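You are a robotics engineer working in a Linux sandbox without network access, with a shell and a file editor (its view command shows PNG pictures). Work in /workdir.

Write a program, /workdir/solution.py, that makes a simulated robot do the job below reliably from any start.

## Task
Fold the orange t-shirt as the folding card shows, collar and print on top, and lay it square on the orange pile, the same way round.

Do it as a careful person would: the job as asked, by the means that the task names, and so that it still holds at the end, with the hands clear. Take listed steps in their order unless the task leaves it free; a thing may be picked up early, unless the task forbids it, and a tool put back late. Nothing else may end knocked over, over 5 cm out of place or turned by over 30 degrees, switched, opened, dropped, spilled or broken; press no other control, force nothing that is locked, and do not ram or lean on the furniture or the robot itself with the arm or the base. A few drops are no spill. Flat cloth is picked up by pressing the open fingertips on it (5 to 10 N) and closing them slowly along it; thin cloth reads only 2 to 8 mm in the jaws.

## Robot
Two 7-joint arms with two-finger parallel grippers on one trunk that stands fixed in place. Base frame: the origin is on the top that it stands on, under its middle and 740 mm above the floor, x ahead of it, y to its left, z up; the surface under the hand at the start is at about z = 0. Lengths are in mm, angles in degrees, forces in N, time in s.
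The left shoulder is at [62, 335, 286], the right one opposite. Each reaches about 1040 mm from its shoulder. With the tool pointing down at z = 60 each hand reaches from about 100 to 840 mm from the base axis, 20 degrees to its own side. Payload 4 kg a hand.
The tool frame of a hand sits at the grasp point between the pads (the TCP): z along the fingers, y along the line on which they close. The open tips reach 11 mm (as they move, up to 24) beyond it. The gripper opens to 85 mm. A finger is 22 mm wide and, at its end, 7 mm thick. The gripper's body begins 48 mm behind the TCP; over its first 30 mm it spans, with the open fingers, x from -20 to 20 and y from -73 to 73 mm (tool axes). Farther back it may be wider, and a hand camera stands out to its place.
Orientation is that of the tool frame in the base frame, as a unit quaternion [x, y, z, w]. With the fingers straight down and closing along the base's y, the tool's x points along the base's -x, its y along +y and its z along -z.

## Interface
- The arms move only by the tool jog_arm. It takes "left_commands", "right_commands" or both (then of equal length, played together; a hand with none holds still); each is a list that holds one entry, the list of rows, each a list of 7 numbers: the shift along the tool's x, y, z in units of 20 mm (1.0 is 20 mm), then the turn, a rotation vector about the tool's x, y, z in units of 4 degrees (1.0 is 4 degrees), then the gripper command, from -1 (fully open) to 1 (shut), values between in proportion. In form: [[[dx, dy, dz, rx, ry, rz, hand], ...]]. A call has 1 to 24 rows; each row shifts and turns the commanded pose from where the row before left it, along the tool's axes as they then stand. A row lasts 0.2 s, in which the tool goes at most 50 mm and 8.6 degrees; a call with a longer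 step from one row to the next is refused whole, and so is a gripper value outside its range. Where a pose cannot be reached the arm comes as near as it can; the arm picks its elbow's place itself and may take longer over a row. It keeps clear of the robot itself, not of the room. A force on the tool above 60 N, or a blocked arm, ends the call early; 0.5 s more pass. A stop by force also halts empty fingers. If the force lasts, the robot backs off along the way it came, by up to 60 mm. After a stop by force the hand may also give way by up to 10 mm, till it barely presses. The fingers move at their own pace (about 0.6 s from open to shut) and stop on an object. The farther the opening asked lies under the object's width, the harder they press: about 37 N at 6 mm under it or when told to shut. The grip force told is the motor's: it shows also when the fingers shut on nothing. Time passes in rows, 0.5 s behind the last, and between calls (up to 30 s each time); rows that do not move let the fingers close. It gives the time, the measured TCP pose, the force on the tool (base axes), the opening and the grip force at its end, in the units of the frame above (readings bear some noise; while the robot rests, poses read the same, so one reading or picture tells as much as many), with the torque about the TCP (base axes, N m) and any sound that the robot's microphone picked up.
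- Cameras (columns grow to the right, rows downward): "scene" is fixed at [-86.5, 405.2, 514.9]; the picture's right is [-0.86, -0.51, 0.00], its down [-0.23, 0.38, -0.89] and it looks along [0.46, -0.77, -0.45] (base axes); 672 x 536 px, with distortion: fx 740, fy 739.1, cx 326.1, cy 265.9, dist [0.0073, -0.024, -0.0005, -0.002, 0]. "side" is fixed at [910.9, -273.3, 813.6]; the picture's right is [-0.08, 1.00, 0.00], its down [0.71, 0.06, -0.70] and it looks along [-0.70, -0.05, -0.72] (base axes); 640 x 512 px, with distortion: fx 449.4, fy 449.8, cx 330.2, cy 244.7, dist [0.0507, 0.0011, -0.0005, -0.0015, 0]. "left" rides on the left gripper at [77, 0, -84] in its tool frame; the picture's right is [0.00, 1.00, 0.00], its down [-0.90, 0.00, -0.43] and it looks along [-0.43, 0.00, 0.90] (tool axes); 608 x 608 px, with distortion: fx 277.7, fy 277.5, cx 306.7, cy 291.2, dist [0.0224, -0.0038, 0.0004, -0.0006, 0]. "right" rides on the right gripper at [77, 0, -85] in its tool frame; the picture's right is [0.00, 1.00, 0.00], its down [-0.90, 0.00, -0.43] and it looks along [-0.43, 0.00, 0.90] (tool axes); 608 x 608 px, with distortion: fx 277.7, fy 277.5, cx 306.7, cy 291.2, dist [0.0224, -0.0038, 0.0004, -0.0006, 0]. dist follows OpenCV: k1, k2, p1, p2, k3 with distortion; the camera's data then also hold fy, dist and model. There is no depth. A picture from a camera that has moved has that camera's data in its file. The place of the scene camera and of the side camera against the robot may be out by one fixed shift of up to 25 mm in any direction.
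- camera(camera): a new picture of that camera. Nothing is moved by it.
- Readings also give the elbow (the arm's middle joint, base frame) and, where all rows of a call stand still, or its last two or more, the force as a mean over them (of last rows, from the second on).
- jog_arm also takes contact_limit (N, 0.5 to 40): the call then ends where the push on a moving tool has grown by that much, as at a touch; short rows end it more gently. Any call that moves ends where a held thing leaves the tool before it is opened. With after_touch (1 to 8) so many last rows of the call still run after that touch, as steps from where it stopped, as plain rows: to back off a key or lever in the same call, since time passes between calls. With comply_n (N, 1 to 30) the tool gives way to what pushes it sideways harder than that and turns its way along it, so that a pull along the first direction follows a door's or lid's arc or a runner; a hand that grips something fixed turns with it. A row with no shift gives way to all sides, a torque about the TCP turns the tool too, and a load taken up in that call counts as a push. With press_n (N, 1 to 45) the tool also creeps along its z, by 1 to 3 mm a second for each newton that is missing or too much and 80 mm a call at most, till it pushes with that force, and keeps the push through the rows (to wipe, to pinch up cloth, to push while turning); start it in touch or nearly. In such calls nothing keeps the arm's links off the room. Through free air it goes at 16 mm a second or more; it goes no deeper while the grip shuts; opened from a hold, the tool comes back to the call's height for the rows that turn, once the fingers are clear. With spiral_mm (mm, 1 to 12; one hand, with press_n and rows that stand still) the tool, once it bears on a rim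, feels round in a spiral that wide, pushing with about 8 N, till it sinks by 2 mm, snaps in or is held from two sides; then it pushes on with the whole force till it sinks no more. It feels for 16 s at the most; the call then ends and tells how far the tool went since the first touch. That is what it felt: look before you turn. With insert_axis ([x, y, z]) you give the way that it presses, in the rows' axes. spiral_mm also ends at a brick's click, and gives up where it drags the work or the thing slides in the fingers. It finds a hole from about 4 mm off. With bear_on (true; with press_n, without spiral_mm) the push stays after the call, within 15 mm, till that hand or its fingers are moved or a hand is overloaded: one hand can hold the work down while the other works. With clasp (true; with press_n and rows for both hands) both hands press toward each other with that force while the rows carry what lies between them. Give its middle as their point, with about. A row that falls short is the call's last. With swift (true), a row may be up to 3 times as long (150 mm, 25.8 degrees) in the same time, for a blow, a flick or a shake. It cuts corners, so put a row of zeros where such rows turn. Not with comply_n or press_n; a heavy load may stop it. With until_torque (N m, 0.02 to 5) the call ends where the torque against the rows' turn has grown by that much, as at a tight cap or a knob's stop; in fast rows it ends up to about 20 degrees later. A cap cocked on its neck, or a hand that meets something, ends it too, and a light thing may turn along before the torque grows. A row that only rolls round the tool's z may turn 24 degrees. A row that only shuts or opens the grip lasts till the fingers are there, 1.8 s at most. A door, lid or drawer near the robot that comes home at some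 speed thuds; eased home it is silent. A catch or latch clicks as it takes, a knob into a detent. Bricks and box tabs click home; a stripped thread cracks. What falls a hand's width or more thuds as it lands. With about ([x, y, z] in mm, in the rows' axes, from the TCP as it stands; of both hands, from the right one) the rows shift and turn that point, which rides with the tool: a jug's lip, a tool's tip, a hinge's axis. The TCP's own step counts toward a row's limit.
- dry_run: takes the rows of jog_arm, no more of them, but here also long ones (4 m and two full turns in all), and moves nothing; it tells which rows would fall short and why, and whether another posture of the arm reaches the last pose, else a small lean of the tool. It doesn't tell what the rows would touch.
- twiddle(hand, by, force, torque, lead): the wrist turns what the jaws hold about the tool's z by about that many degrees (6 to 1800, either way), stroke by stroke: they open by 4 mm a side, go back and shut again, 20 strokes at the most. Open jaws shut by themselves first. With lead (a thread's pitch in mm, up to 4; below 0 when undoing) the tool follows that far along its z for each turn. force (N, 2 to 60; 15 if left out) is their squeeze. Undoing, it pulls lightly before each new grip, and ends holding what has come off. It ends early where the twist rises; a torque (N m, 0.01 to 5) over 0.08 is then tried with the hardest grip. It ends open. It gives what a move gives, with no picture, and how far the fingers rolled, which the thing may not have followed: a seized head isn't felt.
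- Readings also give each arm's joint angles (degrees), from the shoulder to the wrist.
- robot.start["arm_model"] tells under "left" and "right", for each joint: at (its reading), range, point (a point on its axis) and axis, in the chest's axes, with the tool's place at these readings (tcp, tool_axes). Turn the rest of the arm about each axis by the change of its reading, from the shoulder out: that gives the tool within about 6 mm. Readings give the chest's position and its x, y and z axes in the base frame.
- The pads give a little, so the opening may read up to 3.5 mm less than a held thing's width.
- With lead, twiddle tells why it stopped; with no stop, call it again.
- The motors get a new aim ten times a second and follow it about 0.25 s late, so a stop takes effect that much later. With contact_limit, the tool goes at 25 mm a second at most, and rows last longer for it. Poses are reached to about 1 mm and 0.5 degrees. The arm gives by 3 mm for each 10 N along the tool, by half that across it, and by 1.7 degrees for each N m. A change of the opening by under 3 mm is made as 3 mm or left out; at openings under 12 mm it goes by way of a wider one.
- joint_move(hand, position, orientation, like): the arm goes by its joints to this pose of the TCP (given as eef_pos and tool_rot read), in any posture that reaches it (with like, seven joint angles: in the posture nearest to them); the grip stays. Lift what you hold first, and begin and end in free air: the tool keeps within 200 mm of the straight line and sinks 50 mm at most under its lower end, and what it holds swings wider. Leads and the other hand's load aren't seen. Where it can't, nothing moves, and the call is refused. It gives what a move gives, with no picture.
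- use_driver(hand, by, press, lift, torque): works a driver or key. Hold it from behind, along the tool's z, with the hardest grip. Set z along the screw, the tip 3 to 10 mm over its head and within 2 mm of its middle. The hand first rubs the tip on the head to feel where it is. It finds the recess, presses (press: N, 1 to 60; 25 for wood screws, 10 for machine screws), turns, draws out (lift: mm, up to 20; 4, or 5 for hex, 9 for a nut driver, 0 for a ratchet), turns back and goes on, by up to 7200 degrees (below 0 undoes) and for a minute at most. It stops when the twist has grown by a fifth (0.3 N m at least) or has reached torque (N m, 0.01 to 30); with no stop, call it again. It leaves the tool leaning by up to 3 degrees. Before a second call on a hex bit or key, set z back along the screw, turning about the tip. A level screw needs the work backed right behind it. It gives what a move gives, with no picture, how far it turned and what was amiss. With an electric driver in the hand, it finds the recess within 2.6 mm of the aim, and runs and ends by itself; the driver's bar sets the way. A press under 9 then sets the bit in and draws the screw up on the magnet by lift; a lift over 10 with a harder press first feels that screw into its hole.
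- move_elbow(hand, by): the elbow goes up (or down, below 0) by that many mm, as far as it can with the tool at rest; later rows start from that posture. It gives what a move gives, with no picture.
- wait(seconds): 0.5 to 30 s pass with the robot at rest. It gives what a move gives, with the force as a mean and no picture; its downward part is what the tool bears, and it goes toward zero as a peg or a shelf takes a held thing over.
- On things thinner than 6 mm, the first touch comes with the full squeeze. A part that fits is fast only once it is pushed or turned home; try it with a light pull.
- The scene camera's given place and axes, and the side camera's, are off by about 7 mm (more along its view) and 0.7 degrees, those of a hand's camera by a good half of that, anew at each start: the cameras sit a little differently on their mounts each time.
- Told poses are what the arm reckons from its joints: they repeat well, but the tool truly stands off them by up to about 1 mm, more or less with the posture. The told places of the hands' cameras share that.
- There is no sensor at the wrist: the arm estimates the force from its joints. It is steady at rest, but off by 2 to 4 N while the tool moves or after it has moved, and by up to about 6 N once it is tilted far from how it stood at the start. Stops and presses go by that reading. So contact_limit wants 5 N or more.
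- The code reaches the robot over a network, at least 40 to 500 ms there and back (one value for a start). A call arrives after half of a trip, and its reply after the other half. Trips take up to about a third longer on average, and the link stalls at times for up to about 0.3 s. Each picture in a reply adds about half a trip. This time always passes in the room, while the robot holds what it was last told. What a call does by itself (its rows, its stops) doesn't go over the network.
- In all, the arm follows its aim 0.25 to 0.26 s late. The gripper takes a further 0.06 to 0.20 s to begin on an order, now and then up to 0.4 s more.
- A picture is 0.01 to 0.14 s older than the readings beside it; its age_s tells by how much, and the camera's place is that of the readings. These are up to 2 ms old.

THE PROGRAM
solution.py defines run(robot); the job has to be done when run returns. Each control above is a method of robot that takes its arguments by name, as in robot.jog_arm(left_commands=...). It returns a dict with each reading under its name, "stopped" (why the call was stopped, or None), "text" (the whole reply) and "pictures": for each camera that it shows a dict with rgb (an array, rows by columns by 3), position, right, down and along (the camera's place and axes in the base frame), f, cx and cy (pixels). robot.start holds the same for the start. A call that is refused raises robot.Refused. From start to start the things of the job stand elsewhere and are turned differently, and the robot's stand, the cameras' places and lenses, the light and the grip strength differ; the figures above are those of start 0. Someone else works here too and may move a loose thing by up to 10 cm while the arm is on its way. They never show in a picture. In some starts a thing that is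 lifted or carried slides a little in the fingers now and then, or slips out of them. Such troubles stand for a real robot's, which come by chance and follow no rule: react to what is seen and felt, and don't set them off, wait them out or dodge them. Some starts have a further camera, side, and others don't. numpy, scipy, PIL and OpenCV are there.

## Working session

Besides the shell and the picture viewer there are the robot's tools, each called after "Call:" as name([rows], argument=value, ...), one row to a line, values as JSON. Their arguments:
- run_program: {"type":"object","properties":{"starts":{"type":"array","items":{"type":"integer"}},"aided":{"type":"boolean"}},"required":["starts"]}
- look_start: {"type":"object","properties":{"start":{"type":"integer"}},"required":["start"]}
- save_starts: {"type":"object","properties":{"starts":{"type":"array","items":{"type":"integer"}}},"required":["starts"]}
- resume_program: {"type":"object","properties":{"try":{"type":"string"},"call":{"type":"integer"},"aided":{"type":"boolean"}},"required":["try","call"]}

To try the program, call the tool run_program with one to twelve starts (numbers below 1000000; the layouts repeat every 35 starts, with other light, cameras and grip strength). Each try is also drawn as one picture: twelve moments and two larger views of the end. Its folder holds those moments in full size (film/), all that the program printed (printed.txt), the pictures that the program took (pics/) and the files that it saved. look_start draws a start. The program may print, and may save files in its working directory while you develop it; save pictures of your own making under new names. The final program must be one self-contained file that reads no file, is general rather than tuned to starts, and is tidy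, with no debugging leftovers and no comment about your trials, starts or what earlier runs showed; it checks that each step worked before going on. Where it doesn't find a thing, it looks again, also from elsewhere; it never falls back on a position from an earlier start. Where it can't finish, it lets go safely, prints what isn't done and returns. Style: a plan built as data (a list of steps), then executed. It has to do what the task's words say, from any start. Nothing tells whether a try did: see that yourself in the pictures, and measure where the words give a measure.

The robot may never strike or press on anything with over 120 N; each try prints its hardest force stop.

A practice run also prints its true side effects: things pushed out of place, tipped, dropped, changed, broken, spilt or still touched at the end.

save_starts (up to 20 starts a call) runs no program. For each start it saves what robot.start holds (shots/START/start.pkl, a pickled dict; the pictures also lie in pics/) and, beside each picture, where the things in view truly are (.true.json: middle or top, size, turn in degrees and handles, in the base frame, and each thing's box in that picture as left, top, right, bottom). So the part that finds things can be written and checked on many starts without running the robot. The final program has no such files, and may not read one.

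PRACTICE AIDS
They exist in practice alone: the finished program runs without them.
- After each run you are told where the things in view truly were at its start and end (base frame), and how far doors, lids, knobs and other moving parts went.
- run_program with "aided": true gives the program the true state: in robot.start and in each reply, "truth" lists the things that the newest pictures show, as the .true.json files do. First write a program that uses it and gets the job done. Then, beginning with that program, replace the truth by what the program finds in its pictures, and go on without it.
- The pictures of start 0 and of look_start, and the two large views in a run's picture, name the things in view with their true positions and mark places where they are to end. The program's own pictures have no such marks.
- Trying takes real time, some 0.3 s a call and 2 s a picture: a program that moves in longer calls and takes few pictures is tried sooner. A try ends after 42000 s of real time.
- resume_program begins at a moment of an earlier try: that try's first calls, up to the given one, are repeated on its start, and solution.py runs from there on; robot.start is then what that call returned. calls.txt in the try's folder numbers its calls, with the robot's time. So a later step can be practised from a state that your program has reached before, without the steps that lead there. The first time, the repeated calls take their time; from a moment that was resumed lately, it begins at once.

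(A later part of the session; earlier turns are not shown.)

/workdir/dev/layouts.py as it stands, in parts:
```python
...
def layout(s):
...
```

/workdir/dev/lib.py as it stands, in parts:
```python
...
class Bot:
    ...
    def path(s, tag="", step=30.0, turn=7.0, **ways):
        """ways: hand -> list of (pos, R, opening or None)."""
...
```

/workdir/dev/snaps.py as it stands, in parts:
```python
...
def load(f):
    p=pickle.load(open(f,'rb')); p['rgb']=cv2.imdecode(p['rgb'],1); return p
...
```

```bash
cd /workdir; for f in dev/build.py dev/dbg.py dev/x1.py dev/mock.py dev/mockx.py dev/mockall.sh dev/res.py dev/tops2.py dev/ext.py dev/t_two.py dev/t_pick.py dev/stage.py; do echo "#### $f"; cat $f; done; ls runs; nproc; free -g
```

```text
#### dev/build.py
import sys,glob,pickle,os
def source(extra=()):
    s=''.join(open(f).read() for f in sorted(glob.glob('/workdir/src/*.py')))+''.join(open(f).read() for f in extra)
    if 'KEY = None' in s:
        key={tuple(pickle.load(open(f'/workdir/shots/{k}/start.pkl','rb'))['left_eef_pos']):int(k) for k in os.listdir('/workdir/shots')}
        s=s.replace('KEY = None','KEY = '+repr({tuple(map(float,k)):v for k,v in key.items()}))
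    return s
if __name__=='__main__':
    open('/workdir/solution.py','w').write(source(sys.argv[1:]))
#### dev/dbg.py


import time, pickle
np.set_printoptions(suppress=True, legacy='1.25')
_LOG = open("log.txt", "w", buffering=1)
def note(*a): print(*a, file=_LOG)
_call, _snap, _choose = Body.call, Body.snap, Body.choose
COUNT = [0]
def _logged_call(s, name, **kw):
    t0 = time.time(); import sys; who = [f for f in (sys._getframe(k).f_code.co_name for k in (2, 3, 4))]
    try: r = _call(s, name, **kw)
    except s.robot.Refused as e:
        note("REFUSED", name, e); raise
    COUNT[0] += 1; L = s.now
    hs = [kw["hand"]] if "hand" in kw else [h for h in HANDS if h + "_commands" in kw] or HANDS
    note(f"[{COUNT[0]}] {name[:3]} {'<'.join(who)} ({time.time()-t0:.0f}s) t={L['t']:.1f}", f"STOP {r}" if r else "", *[l[:200] for l in L['text'].splitlines() if 'reach' in l or 'clear' in l],
         *[f"| {h[0]} {np.round(s.pose(h).p,1)} F{np.round(L[h+'_force'],1)} o{L[h+'_opening']} g{L[h+'_finger_force']} j{np.round(s.joints(h)).astype(int)}" for h in hs],
         "dq %.0f" % np.abs(s.joints(kw["hand"]) - kw["like"]).max() if "like" in kw else "")
    return r
def _logged_snap(s, camera, name=None):
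    r = s.robot.camera(camera=camera); COUNT[0] += 1; p = r["pictures"][camera]
    parts = np.vstack([MAST_BALLS] + [part for hand, arm in s.planner.arms.items() for part in (arm.column, np.c_[s.balls(hand), RADII])])
    q = dict(p); q["rgb"] = cv2.imencode(".png", np.asarray(p["rgb"]))[1]; q["balls"] = parts; q["truth"] = r.get("truth"); q["focus"] = (s.pose("left").p + s.pose("right").p) / 2 - 50 * UP if TAG[0] in ("peek", "lift", "close") else None; q["tool"] = (s.pose(camera).p, s.pose(camera).R) if camera in HANDS else None
    pickle.dump(q, open(f"v{COUNT[0]:03d}_{TAG[0]}_{camera}.pkl", "wb")); note(f"[{COUNT[0]}] snap {camera} {TAG[0]}")
    s.truth = r.get("truth")
    return s.view(p)
def _logged_choose(s, alternatives):
    t0 = time.process_time(); c, ch = _choose(s, alternatives)
    if alternatives != [{}]: note("  choose %.1f" % c, ch and [(h, "pitch %d" % np.degrees(np.arcsin(x.poses[0].R[2, 0])), x.tilt, "room %d" % s.planner.room(h, x.balls).min()) for h, x in ch.items()], "%.1fs" % (time.process_time() - t0))
    return c, ch
TAG = ["x"]
Body.call, Body.snap, Body.choose = _logged_call, _logged_snap, _logged_choose
def things(truth): return truth["things"] if isinstance(truth, dict) else truth
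def true_frame(truth):
    sh = [t for t in things(truth) if "neck" in t][0]
    oc = np.array(sh["own_corners"]); hem = (oc[0] + oc[1]) / 2
    return Frame(flat(hem), bearing(np.array(sh["neck"]) - hem))
def tell(job, what):
    tr = getattr(job.body, "truth", None)
    if tr:
        for t in things(tr):
            if "neck" in t: note("  TRUTH", what, {k: v for k, v in t.items() if k not in ("name", "box")})
    note("  EST", what, job.frame and (job.frame.origin.round(1), round(job.frame.yaw, 1)), job.length, job.sides, job.planner.pile)
def outside(job):
    for cam in ("scene", "side"):
        if cam in job.body.robot.start["pictures"]: job.body.snap(cam)
#### dev/x1.py

KEY = None
VAR = {9: {}, 12: dict(bite=70), 13: dict(bite=50), 15: dict(rolls=(3, 3)), 24: dict(rolls=(8, 8)), 32: dict(force=10, rolls=(5, 5)), 17: dict(sweep=20, low=8),
       1: {}, 4: dict(inset=18), 6: dict(inset=32, low=18), 3: dict(bite=70, rolls=(4, 10)), 20: dict(bite=55, rolls=(4, 6))}
def after(job, phase):
    TAG[0] = phase
    if phase in ("close", "peek", "lift", "lay"): job.body.snap("right"); job.body.snap("left")
    if phase in ("peek", "poise", "lay"): outside(job)
Job.after = after
def run(robot):
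    k = KEY.get(tuple(map(float, robot.start["left_eef_pos"]))); T.update(VAR.get(k, {})); note(k, T)
    job = Job(robot); b = job.body; t0 = time.time()
    try:
        for name, step, args in PLAN:
            TAG[0] = step.__name__ + "".join(map(str, args)); note("==", name, "%.0f s" % (time.time() - t0)); step(job, *args); tell(job, name)
        TAG[0] = "end"; pile = job.planner.pile
        st = b.get_ready([{"right": look_strokes(pile.frame, pile.size / 2 + 40, pile.top + 10, pan=130.0)}])
        b.perform(st, "look"); b.snap("right"); tell(job, "end"); TAG[0] = "endpan"; b.perform(st, "pan"); b.snap("right"); outside(job)
    except (Trouble, robot.Refused) as e:
        note("TROUBLE", e); print("TROUBLE", e)
    note("wall", time.time() - t0)
#### dev/mock.py
"""Kinematic stand-in for the robot with a paper-like shirt; catches flow errors and collisions."""
import sys,time; sys.path.insert(0,'/workdir/dev')
from layouts import *
import build
from scipy.spatial.transform import Rotation as Rot
class Refused(Exception): pass
SH=np.array([(0,165),(258,164),(243,201),(335,257),(403,140),(447,52),(430,0)],float); SH=np.vstack([SH,(SH*[1,-1])[-2::-1]])
class Mock:
    Refused=Refused
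    def __init__(s,start,G,events=None):
        s.G=G; d=pickle.load(open(f'/workdir/shots/{start%35}/start.pkl','rb')); s.L=L=layout(start); F=G['Frame']
        s.arms={h:G['Arm'](d,h) for h in G['HANDS']}; s.q={h:np.array(d[h+'_joint angles'],float) for h in s.arms}; s.gap={h:85. for h in s.arms}
        s.S=F(L['hem'],L['yaw']); s.P=F(*(L['pile'] or (np.array([230,-480.,0]),-5.))); s.cam=d['pictures']; s.t=0; s.cloth_t=0; s.events=events or {}
        m=np.zeros((460,540),np.uint8); cv2.fillPoly(m,[np.array([(v+270,u) for u,v in SH]).astype(np.int32)],1); u,v=np.nonzero(m[::2,::2]); s.mat=np.c_[u*2.,v*2.-270]
        s.pts=s.S.at(s.mat[:,:1],s.mat[:,1:]); s.grip={}; s.worst={}; s.log=[]; s.on_pile=False; s.moves=0; s.pics=0; s.n={}
        t=L['card']; s.C=F(np.array(t['centre'])*[1,1,0],t['yaw']+90) if t else None
        s.card=np.array([s.C.at(-96+z*0.36,v,z) for z in range(0,266,15) for v in range(-210,211,15)]) if t else np.array([[5e3,0,0]])
        s.start={**d,**s.read(),'pictures':{h:s.render(h) for h in s.arms}}
    def tool(s,h): p,R=s.arms[h].chain(s.q[h][None])[:2]; return p[0],R[0]
    def read(s,stopped=None):
        r=dict(t=s.t,stopped=stopped,text='',pictures={})
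        for h in s.arms:
            p,R=s.tool(h); r.update({h+'_eef_pos':p,h+'_tool_rot':Rot.from_matrix(R).as_quat(),h+'_joint angles':s.q[h].copy(),h+'_opening':max(s.gap[h],4. if h in s.grip else 0),h+'_force':np.zeros(3),h+'_finger_force':0})
        return r
    def render(s,h):
        c=s.cam[h]; p,R=s.tool(h); eye=p+R@[77,0,-84.5]; ax=np.array([[0,1,0],[-.9028,0,-.43],[-.43,0,.9028]])@R.T
        y,x=np.indices((608,608)); rays=np.dstack([(x-c['cx'])/c['f'],(y-c['cy'])/c['f'],np.ones(x.shape)])@ax; rays[...,2]=np.minimum(rays[...,2],-1e-3)
        hit=lambda z:eye+rays*((z-eye[2])/rays[...,2:]); im=np.zeros((608,608,3),np.uint8); im[:]=(110,95,75); g=hit(0)
        rot=abs(s.S.yaw-45)<25; far=(g@s.G['heading'](45)<540) if rot else (g[...,0]<740)
        im[far&(np.abs(g[...,1])<850)&(g[...,0]>-400)]=(190,190,188)
        m=np.zeros((800,900),np.uint8); ij=np.rint((s.pts[:,:2]+[400,900])/2).astype(int); m[ij[:,0],ij[:,1]]=255; m=cv2.morphologyEx(m,cv2.MORPH_CLOSE,np.ones((3,3),np.uint8))
        def cloth(z): g=hit(z); return cv2.remap(m,((g[...,1]+900)/2).astype(np.float32),((g[...,0]+400)/2).astype(np.float32),cv2.INTER_LINEAR)>127
        if not s.on_pile: im[cloth(3)]=(150,70,25)
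        l=s.P.local(hit(51)); im[(np.abs(l)<[109.5,89.7]).all(-1)]=(150,70,25)
        if s.on_pile: im[cloth(72)]=(150,70,25)
        l=(s.on_pile or s.P).local(hit(80 if s.on_pile else 57)); im[(np.abs(l-[-19.5,0])<[55,50]).all(-1)&~(np.abs(l-[-19.5,0])<[45,40]).all(-1)]=(200,190,185)
        if s.C:
            n=s.C.u-.36*s.G['UP']; k=((s.C.at(-96,0)-eye)@n)/(rays@n+1e-9); g=eye+rays*k[...,None]; on=(k>0)&(g[...,2]>0)&(g[...,2]<265)&(np.abs(s.C.local(g)[...,1])<210)
            im[on]=(200,200,200); im[on&((x+y)%6<2)]=(60,60,60)
        return dict(rgb=im,position=eye,right=ax[0],down=ax[1],along=ax[2],f=c['f'],cx=c['cx'],cy=c['cy'])
    def camera(s,camera): s.pics+=1; r=s.read(); r['pictures']={camera:s.render(camera)}; return r
    def check(s,what):
        G=s.G; B={h:a.balls(s.q[h][None],s.gap[h])[0] for h,a in s.arms.items()}; R=G['RADII']; M=G['MAST_BALLS']
        v=dict(arms=G['gaps'](B['left'],R,B['right'],R),card=min(G['gaps'](b,R,s.card,np.zeros(len(s.card))) for b in B.values()),mast=min(G['gaps'](b,R,M[:,:3],M[:,3]) for b in B.values()),
               slack=min(a.slack(s.q[h]) for h,a in s.arms.items()))
        for k,x in v.items():
            if x<s.worst.get(k,(1e9,))[0]: s.worst[k]=(int(x),what)
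    def event(s,name):
        s.n[name]=s.n.get(name,0)+1; f=s.events.get((name,s.n[name]))
        return f(s) if f else None
    def joint_move(s,hand,position,orientation,like):
        a=s.q[hand].copy(); s.t+=1+np.abs(a-like).max()/35; s.moves+=1; s.event('move')
        for k in np.linspace(0,1,12): s.q[hand]=a+k*(np.array(like)-a); s.check('joint')
        return s.read()
    def wait(s,seconds): s.t+=seconds; return s.read()
    def jog_arm(s,left_commands=None,right_commands=None,press_n=None,contact_limit=None):
        C={h:c[0] for h,c in(('left',left_commands),('right',right_commands)) if c}; n=len(next(iter(C.values()))); G=s.G; stop=None
        assert 1<=n<=24 and all(len(c)==n for c in C.values()); aim={h:s.tool(h) for h in C}; first=dict(aim); dt=.5+.2*n; s.t+=dt
        if s.grip or press_n: s.cloth_t+=dt
        for k in range(n):
            let={}
            for h,c in C.items():
                r=np.array(c[k]); assert np.linalg.norm(r[:3])<=2.501 and np.linalg.norm(r[3:6])<=2.151 and abs(r[6])<=1,r
                p,R=aim[h]; aim[h]=(p+R@r[:3]*20,R@Rot.from_rotvec(np.radians(4*r[3:6])).as_matrix())
                q,miss=s.arms[h].track(s.q[h][None],aim[h][0][None],aim[h][1][None],4); s.q[h]=q[0]; s.gap[h]=(1-r[6])*42.5
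                if miss[0]>3: s.log.append(f'miss {h} {miss[0]:.0f}')
                tip=aim[h][0]+24*aim[h][1][:,2]
                if h in s.grip: s.grip[h]['top']=max(s.grip[h]['top'],tip[2])
                if s.gap[h]>8 and h in s.grip: let[h]=(s.grip.pop(h),tip,aim[h][1])
                if press_n and s.gap[h]<.5 and h not in s.grip and tip[2]<90 and np.linalg.norm(s.pts[:,:2]-tip[:2],axis=1).min()<8 and not s.event('pinch'): s.grip[h]=dict(p=tip,R=aim[h][1],top=0)
            s.check('jog')
            if let: s.release(let)
        if press_n and not s.grip and all(s.gap[h]>75 for h in C):
            h=next(iter(C)); (p0,R0),(p1,R1)=first[h],aim[h]; s.pts=(s.pts-p0*[1,1,0])@(R1@R0.T).T+p1*[1,1,0]; s.pts[:,2]=0; s.log.append('slide %s %.0f %.0f'%(h[0],np.linalg.norm(p1-p0),G['bearing']((R1@R0.T)[:,0])))
            if s.on_pile: s.on_pile=G['Frame']((R1@R0.T)@(s.on_pile.origin-p0*[1,1,0])+p1*[1,1,0],s.on_pile.yaw+G['bearing']((R1@R0.T)[:,0]))
        return s.read(stop)
    def release(s,let):
        G=s.G; a=np.mean([g['p'] for g,_,_ in let.values()],0)*[1,1,0]; b=np.mean([t for _,t,_ in let.values()],0); z=b[2]; b=b*[1,1,0]
        if z>50:
            (gl,tl,_),(gr,tr,_)=let['left'],let['right']; A=G['Frame'](a,G['bearing'](gl['p']-gr['p'])+90); B=G['Frame'](b,G['bearing'](tl-tr)-90)
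            l=A.local(s.pts); s.pts=B.at(l[:,:1]-10,-l[:,1:]); s.on_pile=G['Frame'](s.pts.mean(0),B.yaw); s.log.append('laid %s'%s.P.local(s.pts.mean(0)).round()); return
        if np.linalg.norm(a-b)<30: return
        mids=[(g['p']+t)/2*[1,1,0] for g,t,_ in let.values()]; n=G['unit'](sum(G['unit'](G['flat'](g['p']-t)) for g,t,_ in let.values())); m=np.mean(mids,0)+n*1.5
        d=np.maximum((s.pts-m)@n,0); s.pts=s.pts-2*d[:,None]*n-15*n*(len(s.log)%2); s.log.append('fold%d'%len(let))
def go(start,extra=(),events=None,verbose=False):
    G={}; exec(compile(build.source(extra),'sol','exec'),G); r=Mock(start,G,events); t0=time.process_time()
    if 'run' in G: G['run'](r)
    else:
        G['Job'].after=lambda s,p:None; job=G['Job'](r)
        try:
            for name,step,args in G['PLAN']: step(job,*args)
        except G['Trouble'] as e: r.log.append(f'TROUBLE {name}: {e}')
    print(start,'; '.join(r.log),r.worst,'t %.0f cloth %.0f moves %d pics %d cpu %.0f'%(r.t,r.cloth_t,r.moves,r.pics,time.process_time()-t0),flush=True); return r
if __name__=='__main__':
    for s in sys.argv[1:]: go(int(s))
#### dev/mockx.py
import sys; sys.path.insert(0,'/workdir/dev')
from mock import *
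import pickle
_r=Mock.render; Mock.render=lambda s,h:_r(s,h if h in('left','right') else 'right')
_i=Mock.__init__
def init(s,start,G,ev=None):
    _i(s,start,G,ev); s.start['left_eef_pos']=pickle.load(open(f'/workdir/shots/{start}/start.pkl','rb'))['left_eef_pos']
Mock.__init__=init
for s in sys.argv[2:]: go(int(s),['/workdir/dev/dbg.py','/workdir/dev/'+sys.argv[1]])
#### dev/mockall.sh
export OMP_NUM_THREADS=1 OPENBLAS_NUM_THREADS=1; cd /workdir
(python3 dev/mock.py $(seq 0 17) > /tmp/m1.txt 2>&1 &  python3 dev/mock.py $(seq 18 34) > /tmp/m2.txt 2>&1; wait); cat /tmp/m1.txt /tmp/m2.txt | sed "s/'//g; s/fold2; /F/g; s/, joint)/J/g; s/, jog)//g; s/: (/ /g; s/slide /s/g"
#### dev/res.py
import sys,re,ast; sys.path.insert(0,'/workdir/dev')
from layouts import *
from snaps import *
import build; exec(build.source()); np.set_printoptions(suppress=True,legacy='1.25')
for d in runs(sys.argv[1]):
    s=int(d.split('start')[1].split('_')[0]); L=layout(s); P=Frame(*L['pile']); log=open(d+'/log.txt').read()
    T_=[(m[1],ast.literal_eval(m[2])) for m in re.finditer(r"TRUTH (.*?) (\{.*\})",log)]
    hem=[t for n,t in T_ if 'hem' in n]; end=[t for n,t in T_ if n=='end']
    o=lambda t:'size %s top %d'%(np.round(sorted(np.linalg.norm(np.diff(np.array(t['corners'])[:3,:2],axis=0),axis=1))),t['top_z'])
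    if len(sys.argv)>2 and end: print(end[0])
    op=[re.findall(r' o([\d.]+) ',l) for l in log.splitlines() if 'turn_onto' in l and 'jog' in l]
    tl=re.findall(r"\((-?1, -?\d+, -?\d+)\)",log)[-2:]
    print(s,hem and o(hem[0]),'|',end and (o(end[0]),P.local(np.array(end[0]['corners'])).round().astype(int).tolist()),tl,op[1:6:4])
#### dev/tops2.py
import sys; sys.path.insert(0,'/workdir/dev')
from layouts import *
from snaps import *
import build; exec(build.source())
# usage: run cols patterns(last match; name#k = k-th) : ortho views round the pile
run,cols=sys.argv[1],int(sys.argv[2]); ims=[]
for d in runs(run):
    s=int(d.split('start')[1].split('_')[0]); L=layout(s); P=Frame(*L['pile'])
    for pat in sys.argv[3:]:
        pat,*k=pat.split('#'); fs=sorted(glob.glob(f'{d}/v*_{pat}_right.pkl'))
        try: im=ortho(load(fs[int(k[0]) if k else -1]),P.origin,P.yaw,(340,300),0.9,78)[...,::-1].copy()
        except IndexError: im=np.zeros((377,333,3),np.uint8)
        im=(255*(im/255.)**0.8).astype(np.uint8)
        h,w=im.shape[:2]; cv2.rectangle(im,(int(w/2-94.5/.9),int(h/2-114.5/.9)),(int(w/2+94.5/.9),int(h/2+114.5/.9)),(255,255,0),1)
        cv2.putText(im,f'{s} {pat}',(5,20),0,0.6,(0,200,0),2); ims.append(im)
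sheet(ims,cols)
#### dev/ext.py
import sys; sys.path.insert(0,'/workdir/dev')
from layouts import *
from snaps import *
# usage: run cols starts|all size tag_cam[#k][@z] ... : outside-camera crops round the pile
run,cols,st,half=sys.argv[1],int(sys.argv[2]),sys.argv[3],float(sys.argv[4]); ims=[]; N=330
for d in runs(run):
    s=int(d.split('start')[1].split('_')[0]); L=layout(s)
    if st!='all' and str(s) not in st.split(','): continue
    for pat in sys.argv[5:]:
        pat,*z=pat.split('@'); pat,*k=pat.split('#'); fs=sorted(glob.glob(f'{d}/v*_{pat}.pkl')); im=np.zeros((N,N,3),np.uint8)
        if fs:
            p=load(fs[int(k[0]) if k else -1]); c=L['pile'][0]+[0,0,float(z[0]) if z else 150]
            if p.get('tool') is not None: im=cv2.resize(p['rgb'][...,::-1],(N,N),interpolation=cv2.INTER_AREA)
            else:
                if p.get('focus') is not None: c=p['focus']
                x,y=project(p,c); r=half*p['f']/np.linalg.norm(c-p['position']); k_=N/(2*r)
                im=cv2.warpAffine(p['rgb'][...,::-1],np.array([[k_,0,N/2-k_*x],[0,k_,N/2-k_*y]]),(N,N),flags=cv2.INTER_CUBIC)
        im=(255*(im/255.)**0.8).astype(np.uint8); cv2.putText(im,f'{s} {pat}',(5,20),0,0.6,(0,200,0),2); ims.append(im)
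sheet(ims,cols)
#### dev/t_two.py
import sys; sys.path.insert(0,'dev')
from mock import *
G={}; exec(build.source(),G); globals().update({k:v for k,v in G.items() if k[0]!='_'})
def planner(s):
    r=Mock(s,G); P=Planner(r.start); P.pile=Pile(r.P,np.array([219.,180]),62.)
    room=P.room; P.room=lambda h,b,floor=None: np.minimum(room(h,b,floor),gaps(b,RADII,r.card[::3],np.zeros(len(r.card[::3]))))
    return r,P
def lay2(pile,sign,flip,pitch,lean0,lean,length=224,bite=60):
    frame,hang=pile.frame,length-bite; v=sign*65
    axes=lambda lean: turn(frame.v,lean)@turn(frame.u,-pitch)@upright(-flip*frame.u)
    foot,end=-length/2,-length/2+hang-6
    poses=[tips_at(frame.at(foot+5,v,pile.top+hang+30),axes(lean0),0.)]
    for a in np.linspace(0,np.pi/2,5)[1:]:
        n=(np.sin(a)**1.4+np.cos(a)**1.4)**(1/1.4)
        poses.append(tips_at(frame.at(foot+(end-foot)*np.sin(a)/n,v,pile.top+12+(hang-12)*np.cos(a)/n),axes(np.interp(a,[0,np.pi/2],[lean0,lean])),0.))
    poses+=[tips_at(frame.at(end+w,v,pile.top+z),axes(lean),28.) for w,z in((30,12),(65,12),(70,80))]
    s=Stroke((pitch/35)**2+((lean-20)/35)**2+((lean0-10)/50)**2,dict(lay=poses)); s.phases['x']=[]; NAME[id(poses)]=(flip,pitch,lean0,lean); return s
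NAME={}
if __name__=='__main__':
  for s in map(int,sys.argv[1:]):
    r,P=planner(s); t0=time.time(); now={h:r.q[h] for h in HANDS}
    L=[lay2(P.pile,1,f,p,l,l) for f in(1,-1) for p in(0,20,35,50,65,78) for l in(-35,-15,5,25,45)]
    R=[lay2(P.pile,-1,f,p,l0,l) for f in(1,-1) for p in(20,0,-20,-40) for l0,l in((-15,-15),(5,5),(25,25),(45,25))]
    c,ch=P.choose([dict(left=L,right=R)],now)
    print(s,r.P.origin[:2],r.P.yaw,'%.1f'%c,ch and [(NAME[id(x.phases['lay'])],int(P.room(h,x.balls).min())) for h,x in ch.items()],ch and int(gaps(ch['left'].balls,RADII,ch['right'].balls,RADII).min()),'' if ch else (len(P.rate('left',L,now['left'])),len(P.rate('right',R,now['right']))),flush=True)
#### dev/t_pick.py
import sys; sys.path.insert(0,'dev')
from mock import *
G={}; exec(build.source(),G); globals().update({k:v for k,v in G.items() if k[0]!='_'})
from t_two import planner
for s in map(int,sys.argv[1:]):
    r,P=planner(s); job=Job(r); job.planner=job.body.planner=P; job.length,job.width=224,180; t0=time.time()
    try: ways=job.carry_ways()
    except Trouble as e: print(s,e); continue
    out=[]
    for x,y,yaw in ((500,-60,0),(500,-60,r.P.yaw/2),(560,-60,r.P.yaw/2),(500,40,r.P.yaw/2),(500,-150,r.P.yaw/2)):
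        c,ch=job.body.choose(ways(Frame(np.array([x,y,0.]),yaw+180))); out.append('%.1f'%c)
    print(s,r.P.origin[:2],r.P.yaw,out,'%.1fs'%(time.time()-t0),flush=True)
#### dev/stage.py
import sys; sys.path.insert(0,'/workdir/dev')
from layouts import *
from snaps import *
import build; exec(build.source())
# usage: run cols h w res patterns : ortho views round the plain shirt
run,cols,H,W,res=sys.argv[1],int(sys.argv[2]),int(sys.argv[3]),int(sys.argv[4]),float(sys.argv[5]); ims=[]
for d in runs(run):
    s=int(d.split('start')[1].split('_')[0]); L=layout(s); S=Frame(L['hem'],L['yaw'])
    for pat in sys.argv[6:]:
        pat,*k=pat.split('#'); fs=sorted(glob.glob(f'{d}/v*_{pat}_right.pkl'))
        try:
            p=load(fs[int(k[0]) if k else -1]); v=View(p,p['balls']); c=v.onto(v.eye+100*(v.axes[2]-.33*v.axes[1]),0)
            q=min([q for q in v.patches(c,8,400,2.5) if not q.printed],key=lambda q:np.linalg.norm(q.centre-c))
            im=ortho(p,q.centre,q.squared(S.yaw),(H,W),res,8)[...,::-1].copy()
        except (IndexError,ValueError): im=np.zeros((int(H/res),int(W/res),3),np.uint8)
        im=(255*(im/255.)**0.8).astype(np.uint8)
        cv2.putText(im,f'{s} {pat}',(5,20),0,0.6,(0,200,0),2); ims.append(im)
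sheet(ims,cols)
004_start17
005_start9
007_start114
007_start44
007_start79
007_start9
009_start114
009_start149
009_start184
009_start219
009_start254
009_start289
009_start324
009_start359
009_start394
009_start44
009_start79
009_start9
010_start114
010_start149
010_start184
010_start219
010_start254
010_start289
010_start324
010_start359
010_start394
010_start44
010_start79
010_start9
011_start14
011_start18
011_start2
011_start22
011_start25
011_start6
012_start1
012_start10
012_start12
012_start15
012_start2
012_start20
012_start22
012_start3
012_start33
012_start4
012_start8
012_start9
013_start1
013_start12
013_start13
013_start15
013_start17
013_start20
013_start24
013_start3
013_start32
013_start4
013_start6
013_start9
2
               total        used        free      shared  buff/cache   available
Mem:               3           0           3           0           0           3
Swap:              0           0           0
```

```bash
cd /workdir; export OMP_NUM_THREADS=1; python3 dev/res.py 013 x | cut -c1-700; python3 dev/tops2.py 013 4 end; cat dev/layouts.py dev/snaps.py; ls runs/013_start12 | head -60
```

```text
{'centre': [364.0, -451.0, 79.0], 'corners': [[505.0, -429.0, 63.0], [347.0, -350.0, 69.0], [251.0, -486.0, 80.0], [422.0, -573.0, 69.0]], 'top_z': 108.0, 'own_corners': [[471.0, -485.0, 77.0], [438.0, -528.0, 80.0], [402.0, -409.0, 81.0], [344.0, -503.0, 77.0]], 'lies_open': 0.24, 'neck': [442.0, -502.0, 69.0]}
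1 size [175. 203.] top 39 | ('size [166. 177.] top 108', [[121, 87], [-55, 83], [-76, -82], [116, -79]]) ['-1, 24, -30', '1, 0, 15'] [['8.0', '6.6'], ['28.0', '28.0']]
{'centre': [547.0, -451.0, 78.0], 'corners': [[634.0, -336.0, 57.0], [454.0, -394.0, 74.0], [484.0, -561.0, 64.0], [673.0, -483.0, 65.0]], 'top_z': 106.0, 'own_corners': [[651.0, -379.0, 76.0], [644.0, -447.0, 83.0], [551.0, -403.0, 85.0], [577.0, -497.0, 76.0]], 'lies_open': 0.24, 'neck': [626.0, -409.0, 69.0]}
3 size [179. 204.] top 34 | ('size [170. 189.] top 106', [[135, 78], [-54, 75], [-75, -93], [129, -74]]) ['-1, 36, -15', '1, 0, 0'] [['8.0', '8.0'], ['28.0', '28.0']]
{'centre': [398.0, -441.0, 76.0], 'corners': [[411.0, -303.0, 79.0], [278.0, -432.0, 70.0], [387.0, -565.0, 74.0], [537.0, -418.0, 70.0]], 'top_z': 103.0, 'own_corners': [[457.0, -346.0, 81.0], [506.0, -387.0, 73.0], [382.0, -386.0, 79.0], [452.0, -486.0, 78.0]], 'lies_open': 0.25, 'neck': [471.0, -377.0, 75.0]}
4 size [189. 195.] top 34 | ('size [172. 185.] top 103', [[103, 99], [-82, 86], [-84, -86], [125, -70]]) ['1, 24, 30', '1, 0, 15'] [['7.5', '6.9'], ['28.5', '27.9']]
{'centre': [424.0, -410.0, 76.0], 'corners': [[477.0, -277.0, 67.0], [304.0, -380.0, 69.0], [389.0, -519.0, 78.0], [563.0, -413.0, 60.0]], 'top_z': 107.0, 'own_corners': [[509.0, -331.0, 85.0], [532.0, -374.0, 82.0], [408.0, -353.0, 76.0], [463.0, -458.0, 77.0]], 'lies_open': 0.24, 'neck': [496.0, -376.0, 78.0]}
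6 size [170. 205.] top 38 | ('size [163. 201.] top 107', [[116, 91], [-85, 85], [-79, -78], [125, -69]]) ['-1, 24, 30', '1, 0, 15'] [['7.6', '7.6'], ['28.4', '27.6']]
9 size [165. 198.] top 42 | [] ['-1, 24, -15', '1, 0, 15'] []
{'centre': [299.0, -399.0, 77.0], 'corners': [[422.0, -455.0, 63.0], [390.0, -289.0, 71.0], [214.0, -322.0, 78.0], [221.0, -501.0, 78.0]], 'top_z': 104.0, 'own_corners': [[406.0, -339.0, 76.0], [402.0, -407.0, 83.0], [317.0, -351.0, 73.0], [324.0, -450.0, 78.0]], 'lies_open': 0.25, 'neck': [388.0, -374.0, 78.0]}
12 size [185. 194.] top 31 | ('size [169. 179.] top 104', [[121, -74], [112, 95], [-67, 87], [-85, -91]]) ['-1, 24, 15', '1, 0, 15'] [['7.9', '7.9'], ['28.1', '28.1']]
{'centre': [280.0, -335.0, 77.0], 'corners': [[417.0, -303.0, 70.0], [233.0, -221.0, 67.0], [170.0, -380.0, 75.0], [368.0, -439.0, 71.0]], 'top_z': 104.0, 'own_corners': [[388.0, -356.0, 80.0], [367.0, -393.0, 88.0], [287.0, -278.0, 77.0], [271.0, -392.0, 78.0]], 'lies_open': 0.25, 'neck': [371.0, -367.0, 84.0]}
13 size [177. 206.] top 42 | ('size [171. 201.] top 104', [[131, 70], [-68, 102], [-87, -68], [119, -74]]) ['-1, 24, 0', '1, 0, 15'] [['6.7', '5.2'], ['27.9', '27.9']]
{'centre': [276.0, -332.0, 77.0], 'corners': [[387.0, -410.0, 63.0], [389.0, -238.0, 62.0], [198.0, -247.0, 79.0], [194.0, -416.0, 73.0]], 'top_z': 103.0, 'own_corners': [[394.0, -295.0, 79.0], [382.0, -361.0, 70.0], [285.0, -275.0, 72.0], [287.0, -399.0, 77.0]], 'lies_open': 0.25, 'neck': [368.0, -321.0, 74.0]}
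15 size [172. 202.] top 38 | ('size [172. 191.] top 103', [[127, -72], [114, 99], [-76, 74], [-65, -95]]) ['-1, 12, 0', '1, 0, 15'] [['7.6', '6.0'], ['27.6', '28.0']]
{'centre': [284.0, -421.0, 77.0], 'corners': [[404.0, -484.0, 68.0], [374.0, -325.0, 68.0], [203.0, -338.0, 91.0], [202.0, -511.0, 79.0]], 'top_z': 106.0, 'own_corners': [[391.0, -380.0, 73.0], [384.0, -431.0, 82.0], [303.0, -363.0, 78.0], [298.0, -478.0, 79.0]], 'lies_open': 0.24, 'neck': [372.0, -413.0, 76.0]}
17 size [170. 193.] top 42 | ('size [162. 171.] top 106', [[118, -75], [107, 87], [-64, 94], [-86, -77]]) ['-1, 24, 30', '1, 0, 15'] [['7.8', '7.8'], ['28.5', '27.6']]
20 [] | [] [] []
{'centre': [308.0, -357.0, 75.0], 'corners': [[431.0, -287.0, 45.0], [246.0, -253.0, 68.0], [206.0, -430.0, 64.0], [409.0, -457.0, 58.0]], 'top_z': 101.0, 'own_corners': [[435.0, -337.0, 70.0], [412.0, -413.0, 73.0], [318.0, -309.0, 82.0], [310.0, -405.0, 76.0]], 'lies_open': 0.26, 'neck': [398.0, -369.0, 68.0]}
24 size [189. 205.] top 33 | ('size [181. 188.] top 101', [[114, 95], [-74, 93], [-80, -89], [125, -77]]) ['-1, 24, 0', '1, 0, 15'] [['8.5', '7.2'], ['28.4', '28.1']]
{'centre': [299.0, -387.0, 79.0], 'corners': [[409.0, -468.0, 78.0], [402.0, -291.0, 70.0], [236.0, -301.0, 84.0], [208.0, -467.0, 73.0]], 'top_z': 108.0, 'own_corners': [[405.0, -357.0, 72.0], [405.0, -417.0, 75.0], [314.0, -333.0, 79.0], [310.0, -448.0, 77.0]], 'lies_open': 0.24, 'neck': [396.0, -394.0, 68.0]}
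32 size [174. 197.] top 36 | ('size [166. 177.] top 108', [[111, -80], [95, 96], [-70, 77], [-89, -90]]) ['-1, 24, 0', '1, 0, 15'] [['6.7', '6.7'], ['28.0', '28.0']]
import sys; sys.path.insert(0,'/workdir/dev')
from geo import *
import os
def layout(s):
    T=[]
    for k in sorted(map(int,os.listdir('/workdir/shots'))):
        if k%35==s%35: T+=truth(k)
    sh=[t for t in T if 'neck' in t][0]
    oc=np.array(sh['own_corners']); hem=(oc[0]+oc[1])/2; v=np.array(sh['neck'])-hem; hem[2]=0
    pile=sorted([t for t in T if t['name'].startswith('folded')],key=lambda t:-t['centre'][2])
    card=[t for t in T if t['name'].startswith('folding')]; box=[t for t in T if t['name'].startswith('tissue')]
    return dict(hem=hem,yaw=float(np.degrees(np.arctan2(v[1],v[0]))),pile=(np.array(pile[0]['centre'])*[1,1,0],pile[0]['yaw']+90) if pile else None,card=card[0] if card else None,box=box[0] if box else None)
OUT=np.array([(0,165),(258,164),(243,201),(330,255),(400,140),(441,52),(425,0)],float); OUT=np.vstack([OUT,(OUT*[1,-1])[-2::-1]])
if __name__=='__main__':
    ims=[]
    for s in range(35):
        L=layout(s); res=4.; im=np.full((290,290,3),255,np.uint8)
        px=lambda p:(int(130-(p[1])/res),int(255-(p[0])/res))
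        def poly(c,yaw,pts,col):
            a=np.radians(yaw); e1=np.array([np.cos(a),np.sin(a)]); e2=np.array([-e1[1],e1[0]])
            cv2.polylines(im,[np.array([px(np.array(c[:2])+i*e1+j*e2) for i,j in pts])],True,col,1)
        for y in (330,-330): cv2.circle(im,px((60,y)),int(243/res),(255,200,200),1); cv2.circle(im,px((60,y)),int(46/res),(255,0,0),1)
        cv2.circle(im,px((-10,0)),11,(0,0,0),1); poly(L['hem'],L['yaw'],OUT,(0,120,255))
        if L['pile']: poly(*L['pile'],[(114,94),(114,30),(90,0),(114,-30),(114,-94),(-114,-94),(-114,94)],(0,0,255))
        for t in (L['card'],L['box']):
            if t: poly(t['centre'],t['yaw'],[(i*t['size'][0]/2,j*t['size'][1]/2) for i,j in((1,1),(1,-1),(-1,-1),(-1,1))],(0,140,0))
        cv2.putText(im,str(s),(5,20),0,0.7,(0,128,0),2); cv2.rectangle(im,(0,0),(289,289),(200,200,200)); ims.append(im)
    cv2.imwrite('view/a.png',np.vstack([np.hstack(ims[i:i+7]) for i in range(0,35,7)]))
import sys; sys.path.insert(0,'/workdir/dev')
from geo import *
def load(f):
    p=pickle.load(open(f,'rb')); p['rgb']=cv2.imdecode(p['rgb'],1); return p
def runs(run): return sorted(glob.glob(f'/workdir/runs/{run}_start*'),key=lambda d:int(d.split('start')[1].split('_')[0]))
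def sheet(ims,cols,name='a'):
    while len(ims)%cols: ims.append(np.zeros_like(ims[0]))
    cv2.imwrite(f'/workdir/view/{name}.png',np.vstack([np.hstack(ims[i:i+cols]) for i in range(0,len(ims),cols)]))
if __name__=='__main__':
    run,cols=sys.argv[1],int(sys.argv[2]); ims=[]
    for d in runs(run):
        for pat in sys.argv[3:]:
            fs=sorted(glob.glob(f'{d}/v*_{pat}*.pkl'))
            im=load(fs[0])['rgb'][:400,:,::-1].copy() if fs else np.zeros((400,608,3),np.uint8)
            cv2.putText(im,d.split('start')[1]+' '+pat,(5,20),0,0.7,(0,255,0),2); ims.append(im)
    sheet(ims,cols)
calls.txt
film
film.png
log.txt
pics
printed.txt
solution.py
v003_find_things_right.pkl
v005_measure_shirt_right.pkl
v007_measure_shirt_right.pkl
v009_measure_shirt_right.pkl
v011_measure_shirt_right.pkl
v013_measure_pile_right.pkl
v015_measure_pile_right.pkl
v017_fold_side-1_right.pkl
v029_fold_side-1_right.pkl
v031_fold_side1_right.pkl
v041_fold_side1_right.pkl
v052_fold_hem_right.pkl
v054_fold_hem_right.pkl
v061_turn_onto_pile_right.pkl
v063_turn_onto_pile_right.pkl
v068_close_right.pkl
v069_close_left.pkl
v071_peek_right.pkl
v072_peek_left.pkl
v073_peek_scene.pkl
v074_peek_side.pkl
v076_lift_right.pkl
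v077_lift_left.pkl
v080_poise_scene.pkl
v081_poise_side.pkl
v083_lay_right.pkl
v084_lay_left.pkl
v085_lay_scene.pkl
v086_lay_side.pkl
v092_end_right.pkl
v094_endpan_right.pkl
v095_endpan_scene.pkl
v096_endpan_side.pkl
```

View /workdir/view/a.png

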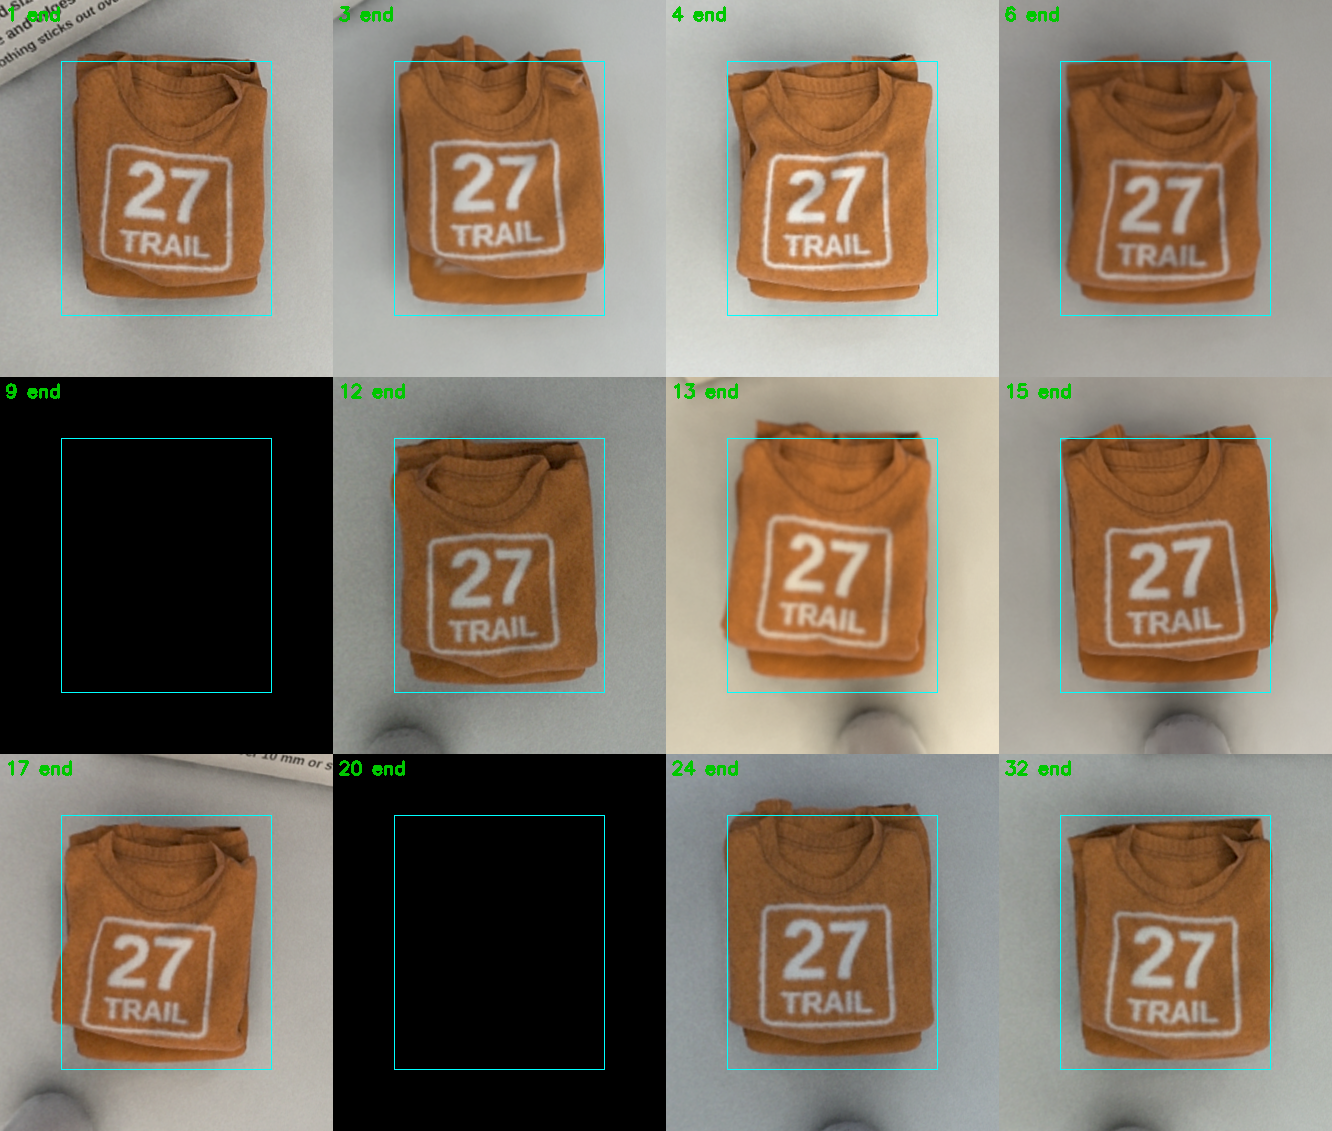

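```bash
cd /workdir; export OMP_NUM_THREADS=1; python3 dev/ext.py 013 4 12,24,32 170 poise_scene@150 lay_scene@80 endpan_scene@70 endpan_side@70
```

```text
(no output)
```

View /workdir/view/a.png

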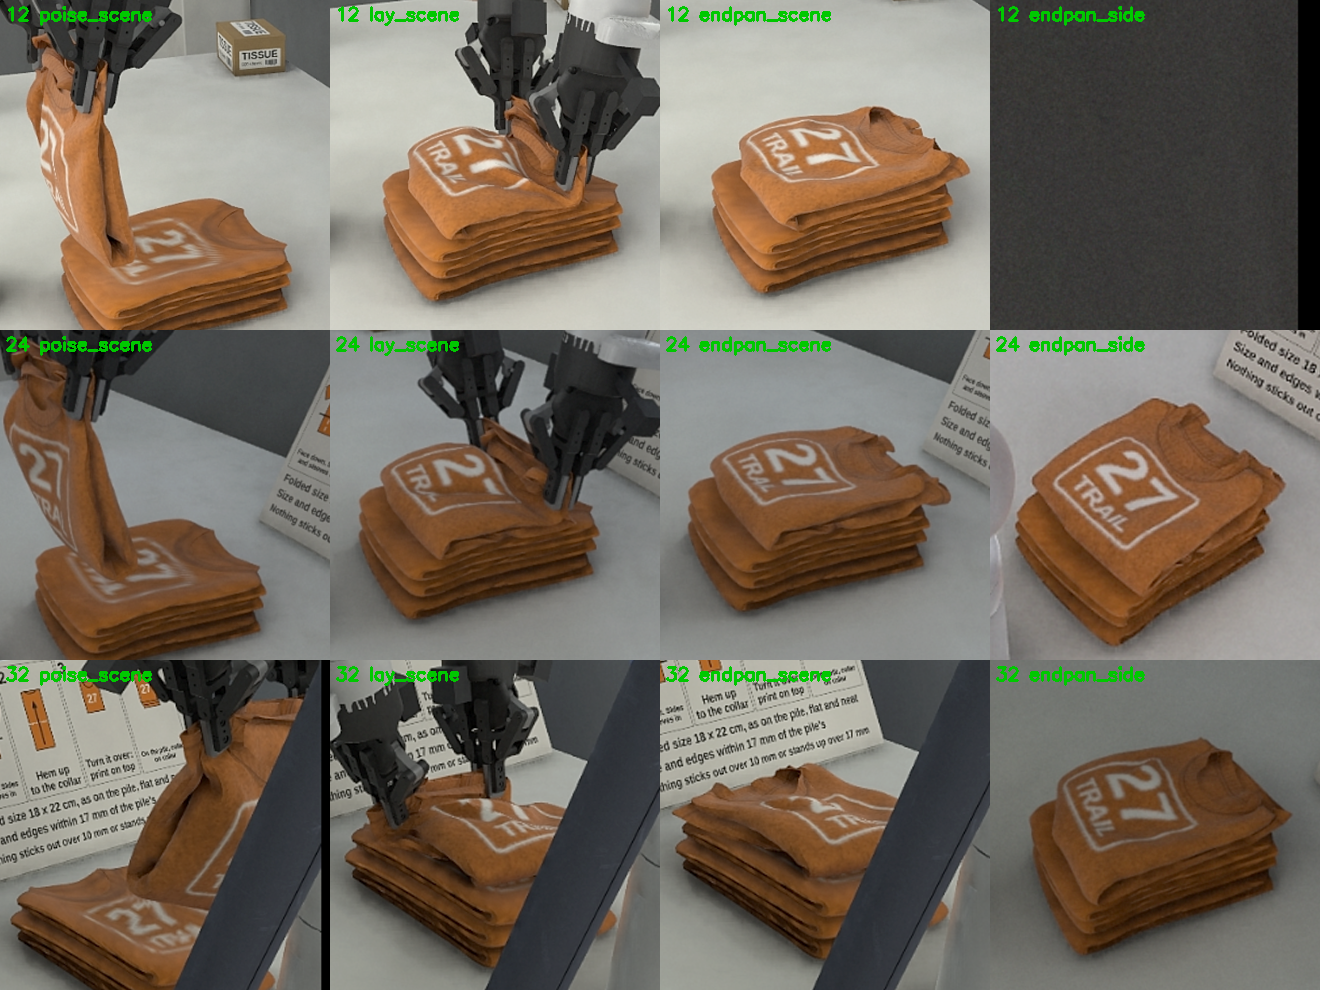

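```bash
cd /workdir; export OMP_NUM_THREADS=1; python3 - <<'E'
import sys; sys.path.insert(0,'dev')
from layouts import *
for s in range(35):
    L=layout(s); d=pickle.load(open(f'shots/{s}/start.pkl','rb')); sh=np.array(d['arm_model']['left']['point'][1])+d['chest position']
    print(s,L['pile'] and (L['pile'][0][:2].round(),round(L['pile'][1])),'shirt',L['hem'][:2].round(),round(L['yaw']),'sh',sh.round(), L['pile'] and round(np.linalg.norm((L['pile'][0]-sh)[:2])))
E
grep -h TRUTH runs/013_start12/log.txt | cut -c1-260 | tail -4; python3 dev/t_two.py 2 8 0 26 5 7
```

```text
0 (array([ 244., -477.]), -2) shirt [90. -2.] -13 sh [ 62. 335. 286.] 832
1 (array([ 357., -449.]), -28) shirt [154.   2.] 6 sh [ 57. 335. 286.] 839
2 (array([ 160., -528.]), -7) shirt [134. -18.] -8 sh [ 61. 335. 286.] 869
3 (array([ 528., -450.]), 17) shirt [ 158. -120.] 39 sh [ 61. 335. 286.] 914
4 (array([ 396., -445.]), 40) shirt [ 108. -257.] 46 sh [ 62. 335. 286.] 849
5 (array([ 409., -448.]), 64) shirt [ 126. -258.] 53 sh [ 62. 335. 286.] 856
6 (array([ 420., -413.]), 29) shirt [  90. -244.] 42 sh [ 63. 334. 286.] 828
7 (array([ 532., -405.]), 49) shirt [ 182. -186.] 61 sh [ 60. 335. 286.] 878
8 (array([ 188., -517.]), -7) shirt [153.   1.] -12 sh [ 64. 334. 286.] 860
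9 (array([ 295., -418.]), -12) shirt [201.  46.] -3 sh [ 58. 335. 286.] 790
10 (array([ 479., -467.]), 58) shirt [ 192. -140.] 47 sh [ 60. 336. 286.] 905
11 (array([ 510., -352.]), 70) shirt [ 160. -208.] 56 sh [ 62. 335. 286.] 821
12 (array([ 292., -399.]), 8) shirt [159.  -8.] 4 sh [ 60. 335. 286.] 770
13 (array([ 272., -337.]), -15) shirt [124.  32.] 11 sh [ 56. 334. 286.] 705
14 (array([ 440., -351.]), 36) shirt [ 180. -166.] 43 sh [ 60. 335. 286.] 784
15 (array([ 267., -327.]), -5) shirt [150. 121.] -7 sh [ 58. 335. 286.] 694
16 (array([ 259., -509.]), 16) shirt [ 200. -117.] 7 sh [ 61. 335. 286.] 867
17 (array([ 278., -424.]), 7) shirt [118.  23.] 7 sh [ 60. 335. 286.] 790
18 (array([ 277., -466.]), -26) shirt [ 232. -126.] 10 sh [ 61. 335. 286.] 830
19 (array([ 313., -332.]), 33) shirt [142.  94.] 2 sh [ 57. 335. 286.] 714
20 (array([ 519., -477.]), 65) shirt [ 126. -218.] 29 sh [ 61. 335. 286.] 932
21 (array([ 449., -402.]), 73) shirt [ 166. -201.] 53 sh [ 60. 336. 286.] 834
22 (array([ 264., -324.]), 20) shirt [120. 107.] -8 sh [ 57. 335. 286.] 690
23 (array([ 504., -470.]), 61) shirt [ 162. -104.] 39 sh [ 61. 335. 286.] 919
24 (array([ 301., -358.]), -11) shirt [196.  88.] -1 sh [ 58. 335. 286.] 734
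25 (array([ 470., -414.]), 46) shirt [ 170. -100.] 36 sh [ 59. 335. 286.] 855
26 None shirt [104. -50.] -8 sh [ 62. 335. 286.] None
27 (array([ 450., -359.]), 79) shirt [ 183. -150.] 48 sh [ 61. 335. 286.] 796
28 (array([ 544., -382.]), 26) shirt [ 195. -203.] 58 sh [ 61. 335. 286.] 865
29 (array([ 490., -461.]), 51) shirt [ 166. -232.] 56 sh [ 60. 336. 286.] 905
30 (array([ 515., -462.]), 72) shirt [ 116. -247.] 45 sh [ 60. 335. 286.] 918
31 (array([ 277., -407.]), -9) shirt [114. 140.] -9 sh [ 57. 334. 286.] 773
32 (array([ 302., -382.]), -3) shirt [186. -18.] -1 sh [ 60. 336. 286.] 757
33 (array([ 272., -437.]), -25) shirt [197.  40.] -16 sh [ 61. 335. 286.] 800
34 (array([ 533., -460.]), 67) shirt [ 128. -232.] 45 sh [ 59. 335. 286.] 926
  TRUTH fold the hem up to the collar {'centre': [496.0, -11.0, 12.0], 'corners': [[605.0, 72.0, 6.0], [412.0, 89.0, 22.0], [394.0, -95.0, 17.0], [599.0, -105.0, 15.0]], 'top_z': 31.0, 'own_corners': [[604.0, -54.0, 5.0], [601.0, 11.0, 6.0], [522.0, -65.0, 11.
  TRUTH bring the collar round {'centre': [496.0, -11.0, 12.0], 'corners': [[605.0, 72.0, 6.0], [412.0, 89.0, 22.0], [394.0, -95.0, 17.0], [599.0, -105.0, 15.0]], 'top_z': 31.0, 'own_corners': [[604.0, -54.0, 5.0], [601.0, 11.0, 6.0], [522.0, -65.0, 11.0], [52
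  TRUTH turn the shirt over onto the pile {'centre': [287.0, -402.0, 81.0], 'corners': [[357.0, -479.0, 65.0], [328.0, -298.0, 108.0], [213.0, -322.0, 77.0], [216.0, -501.0, 72.0]], 'top_z': 122.0, 'own_corners': [[314.0, -345.0, 104.0], [333.0, -427.0, 110.0]
  TRUTH end {'centre': [299.0, -399.0, 77.0], 'corners': [[422.0, -455.0, 63.0], [390.0, -289.0, 71.0], [214.0, -322.0, 78.0], [221.0, -501.0, 78.0]], 'top_z': 104.0, 'own_corners': [[406.0, -339.0, 76.0], [402.0, -407.0, 83.0], [317.0, -351.0, 73.0], [324.0, 
2 [ 160. -528.] -7.0 inf None None (0, 216)
8 [ 188. -517.] -7.0 inf None None (0, 218)
0 [ 244. -477.] -2.0 4.2 [((1, 50, 45, 45), 16), ((-1, 0, 25, 25), 58)] 51 
26 [ 230. -480.] -5.0 5.8 [((1, 50, 45, 45), 9), ((1, 0, 25, 25), 67)] 30 
5 [ 409. -448.] 64.0 2.0 [((-1, 20, 45, 45), 45), ((1, 0, 25, 25), 67)] 23 
7 [ 532. -405.] 49.0 1.7 [((-1, 35, 25, 25), 60), ((-1, 0, 5, 5), 80)] 55 
```

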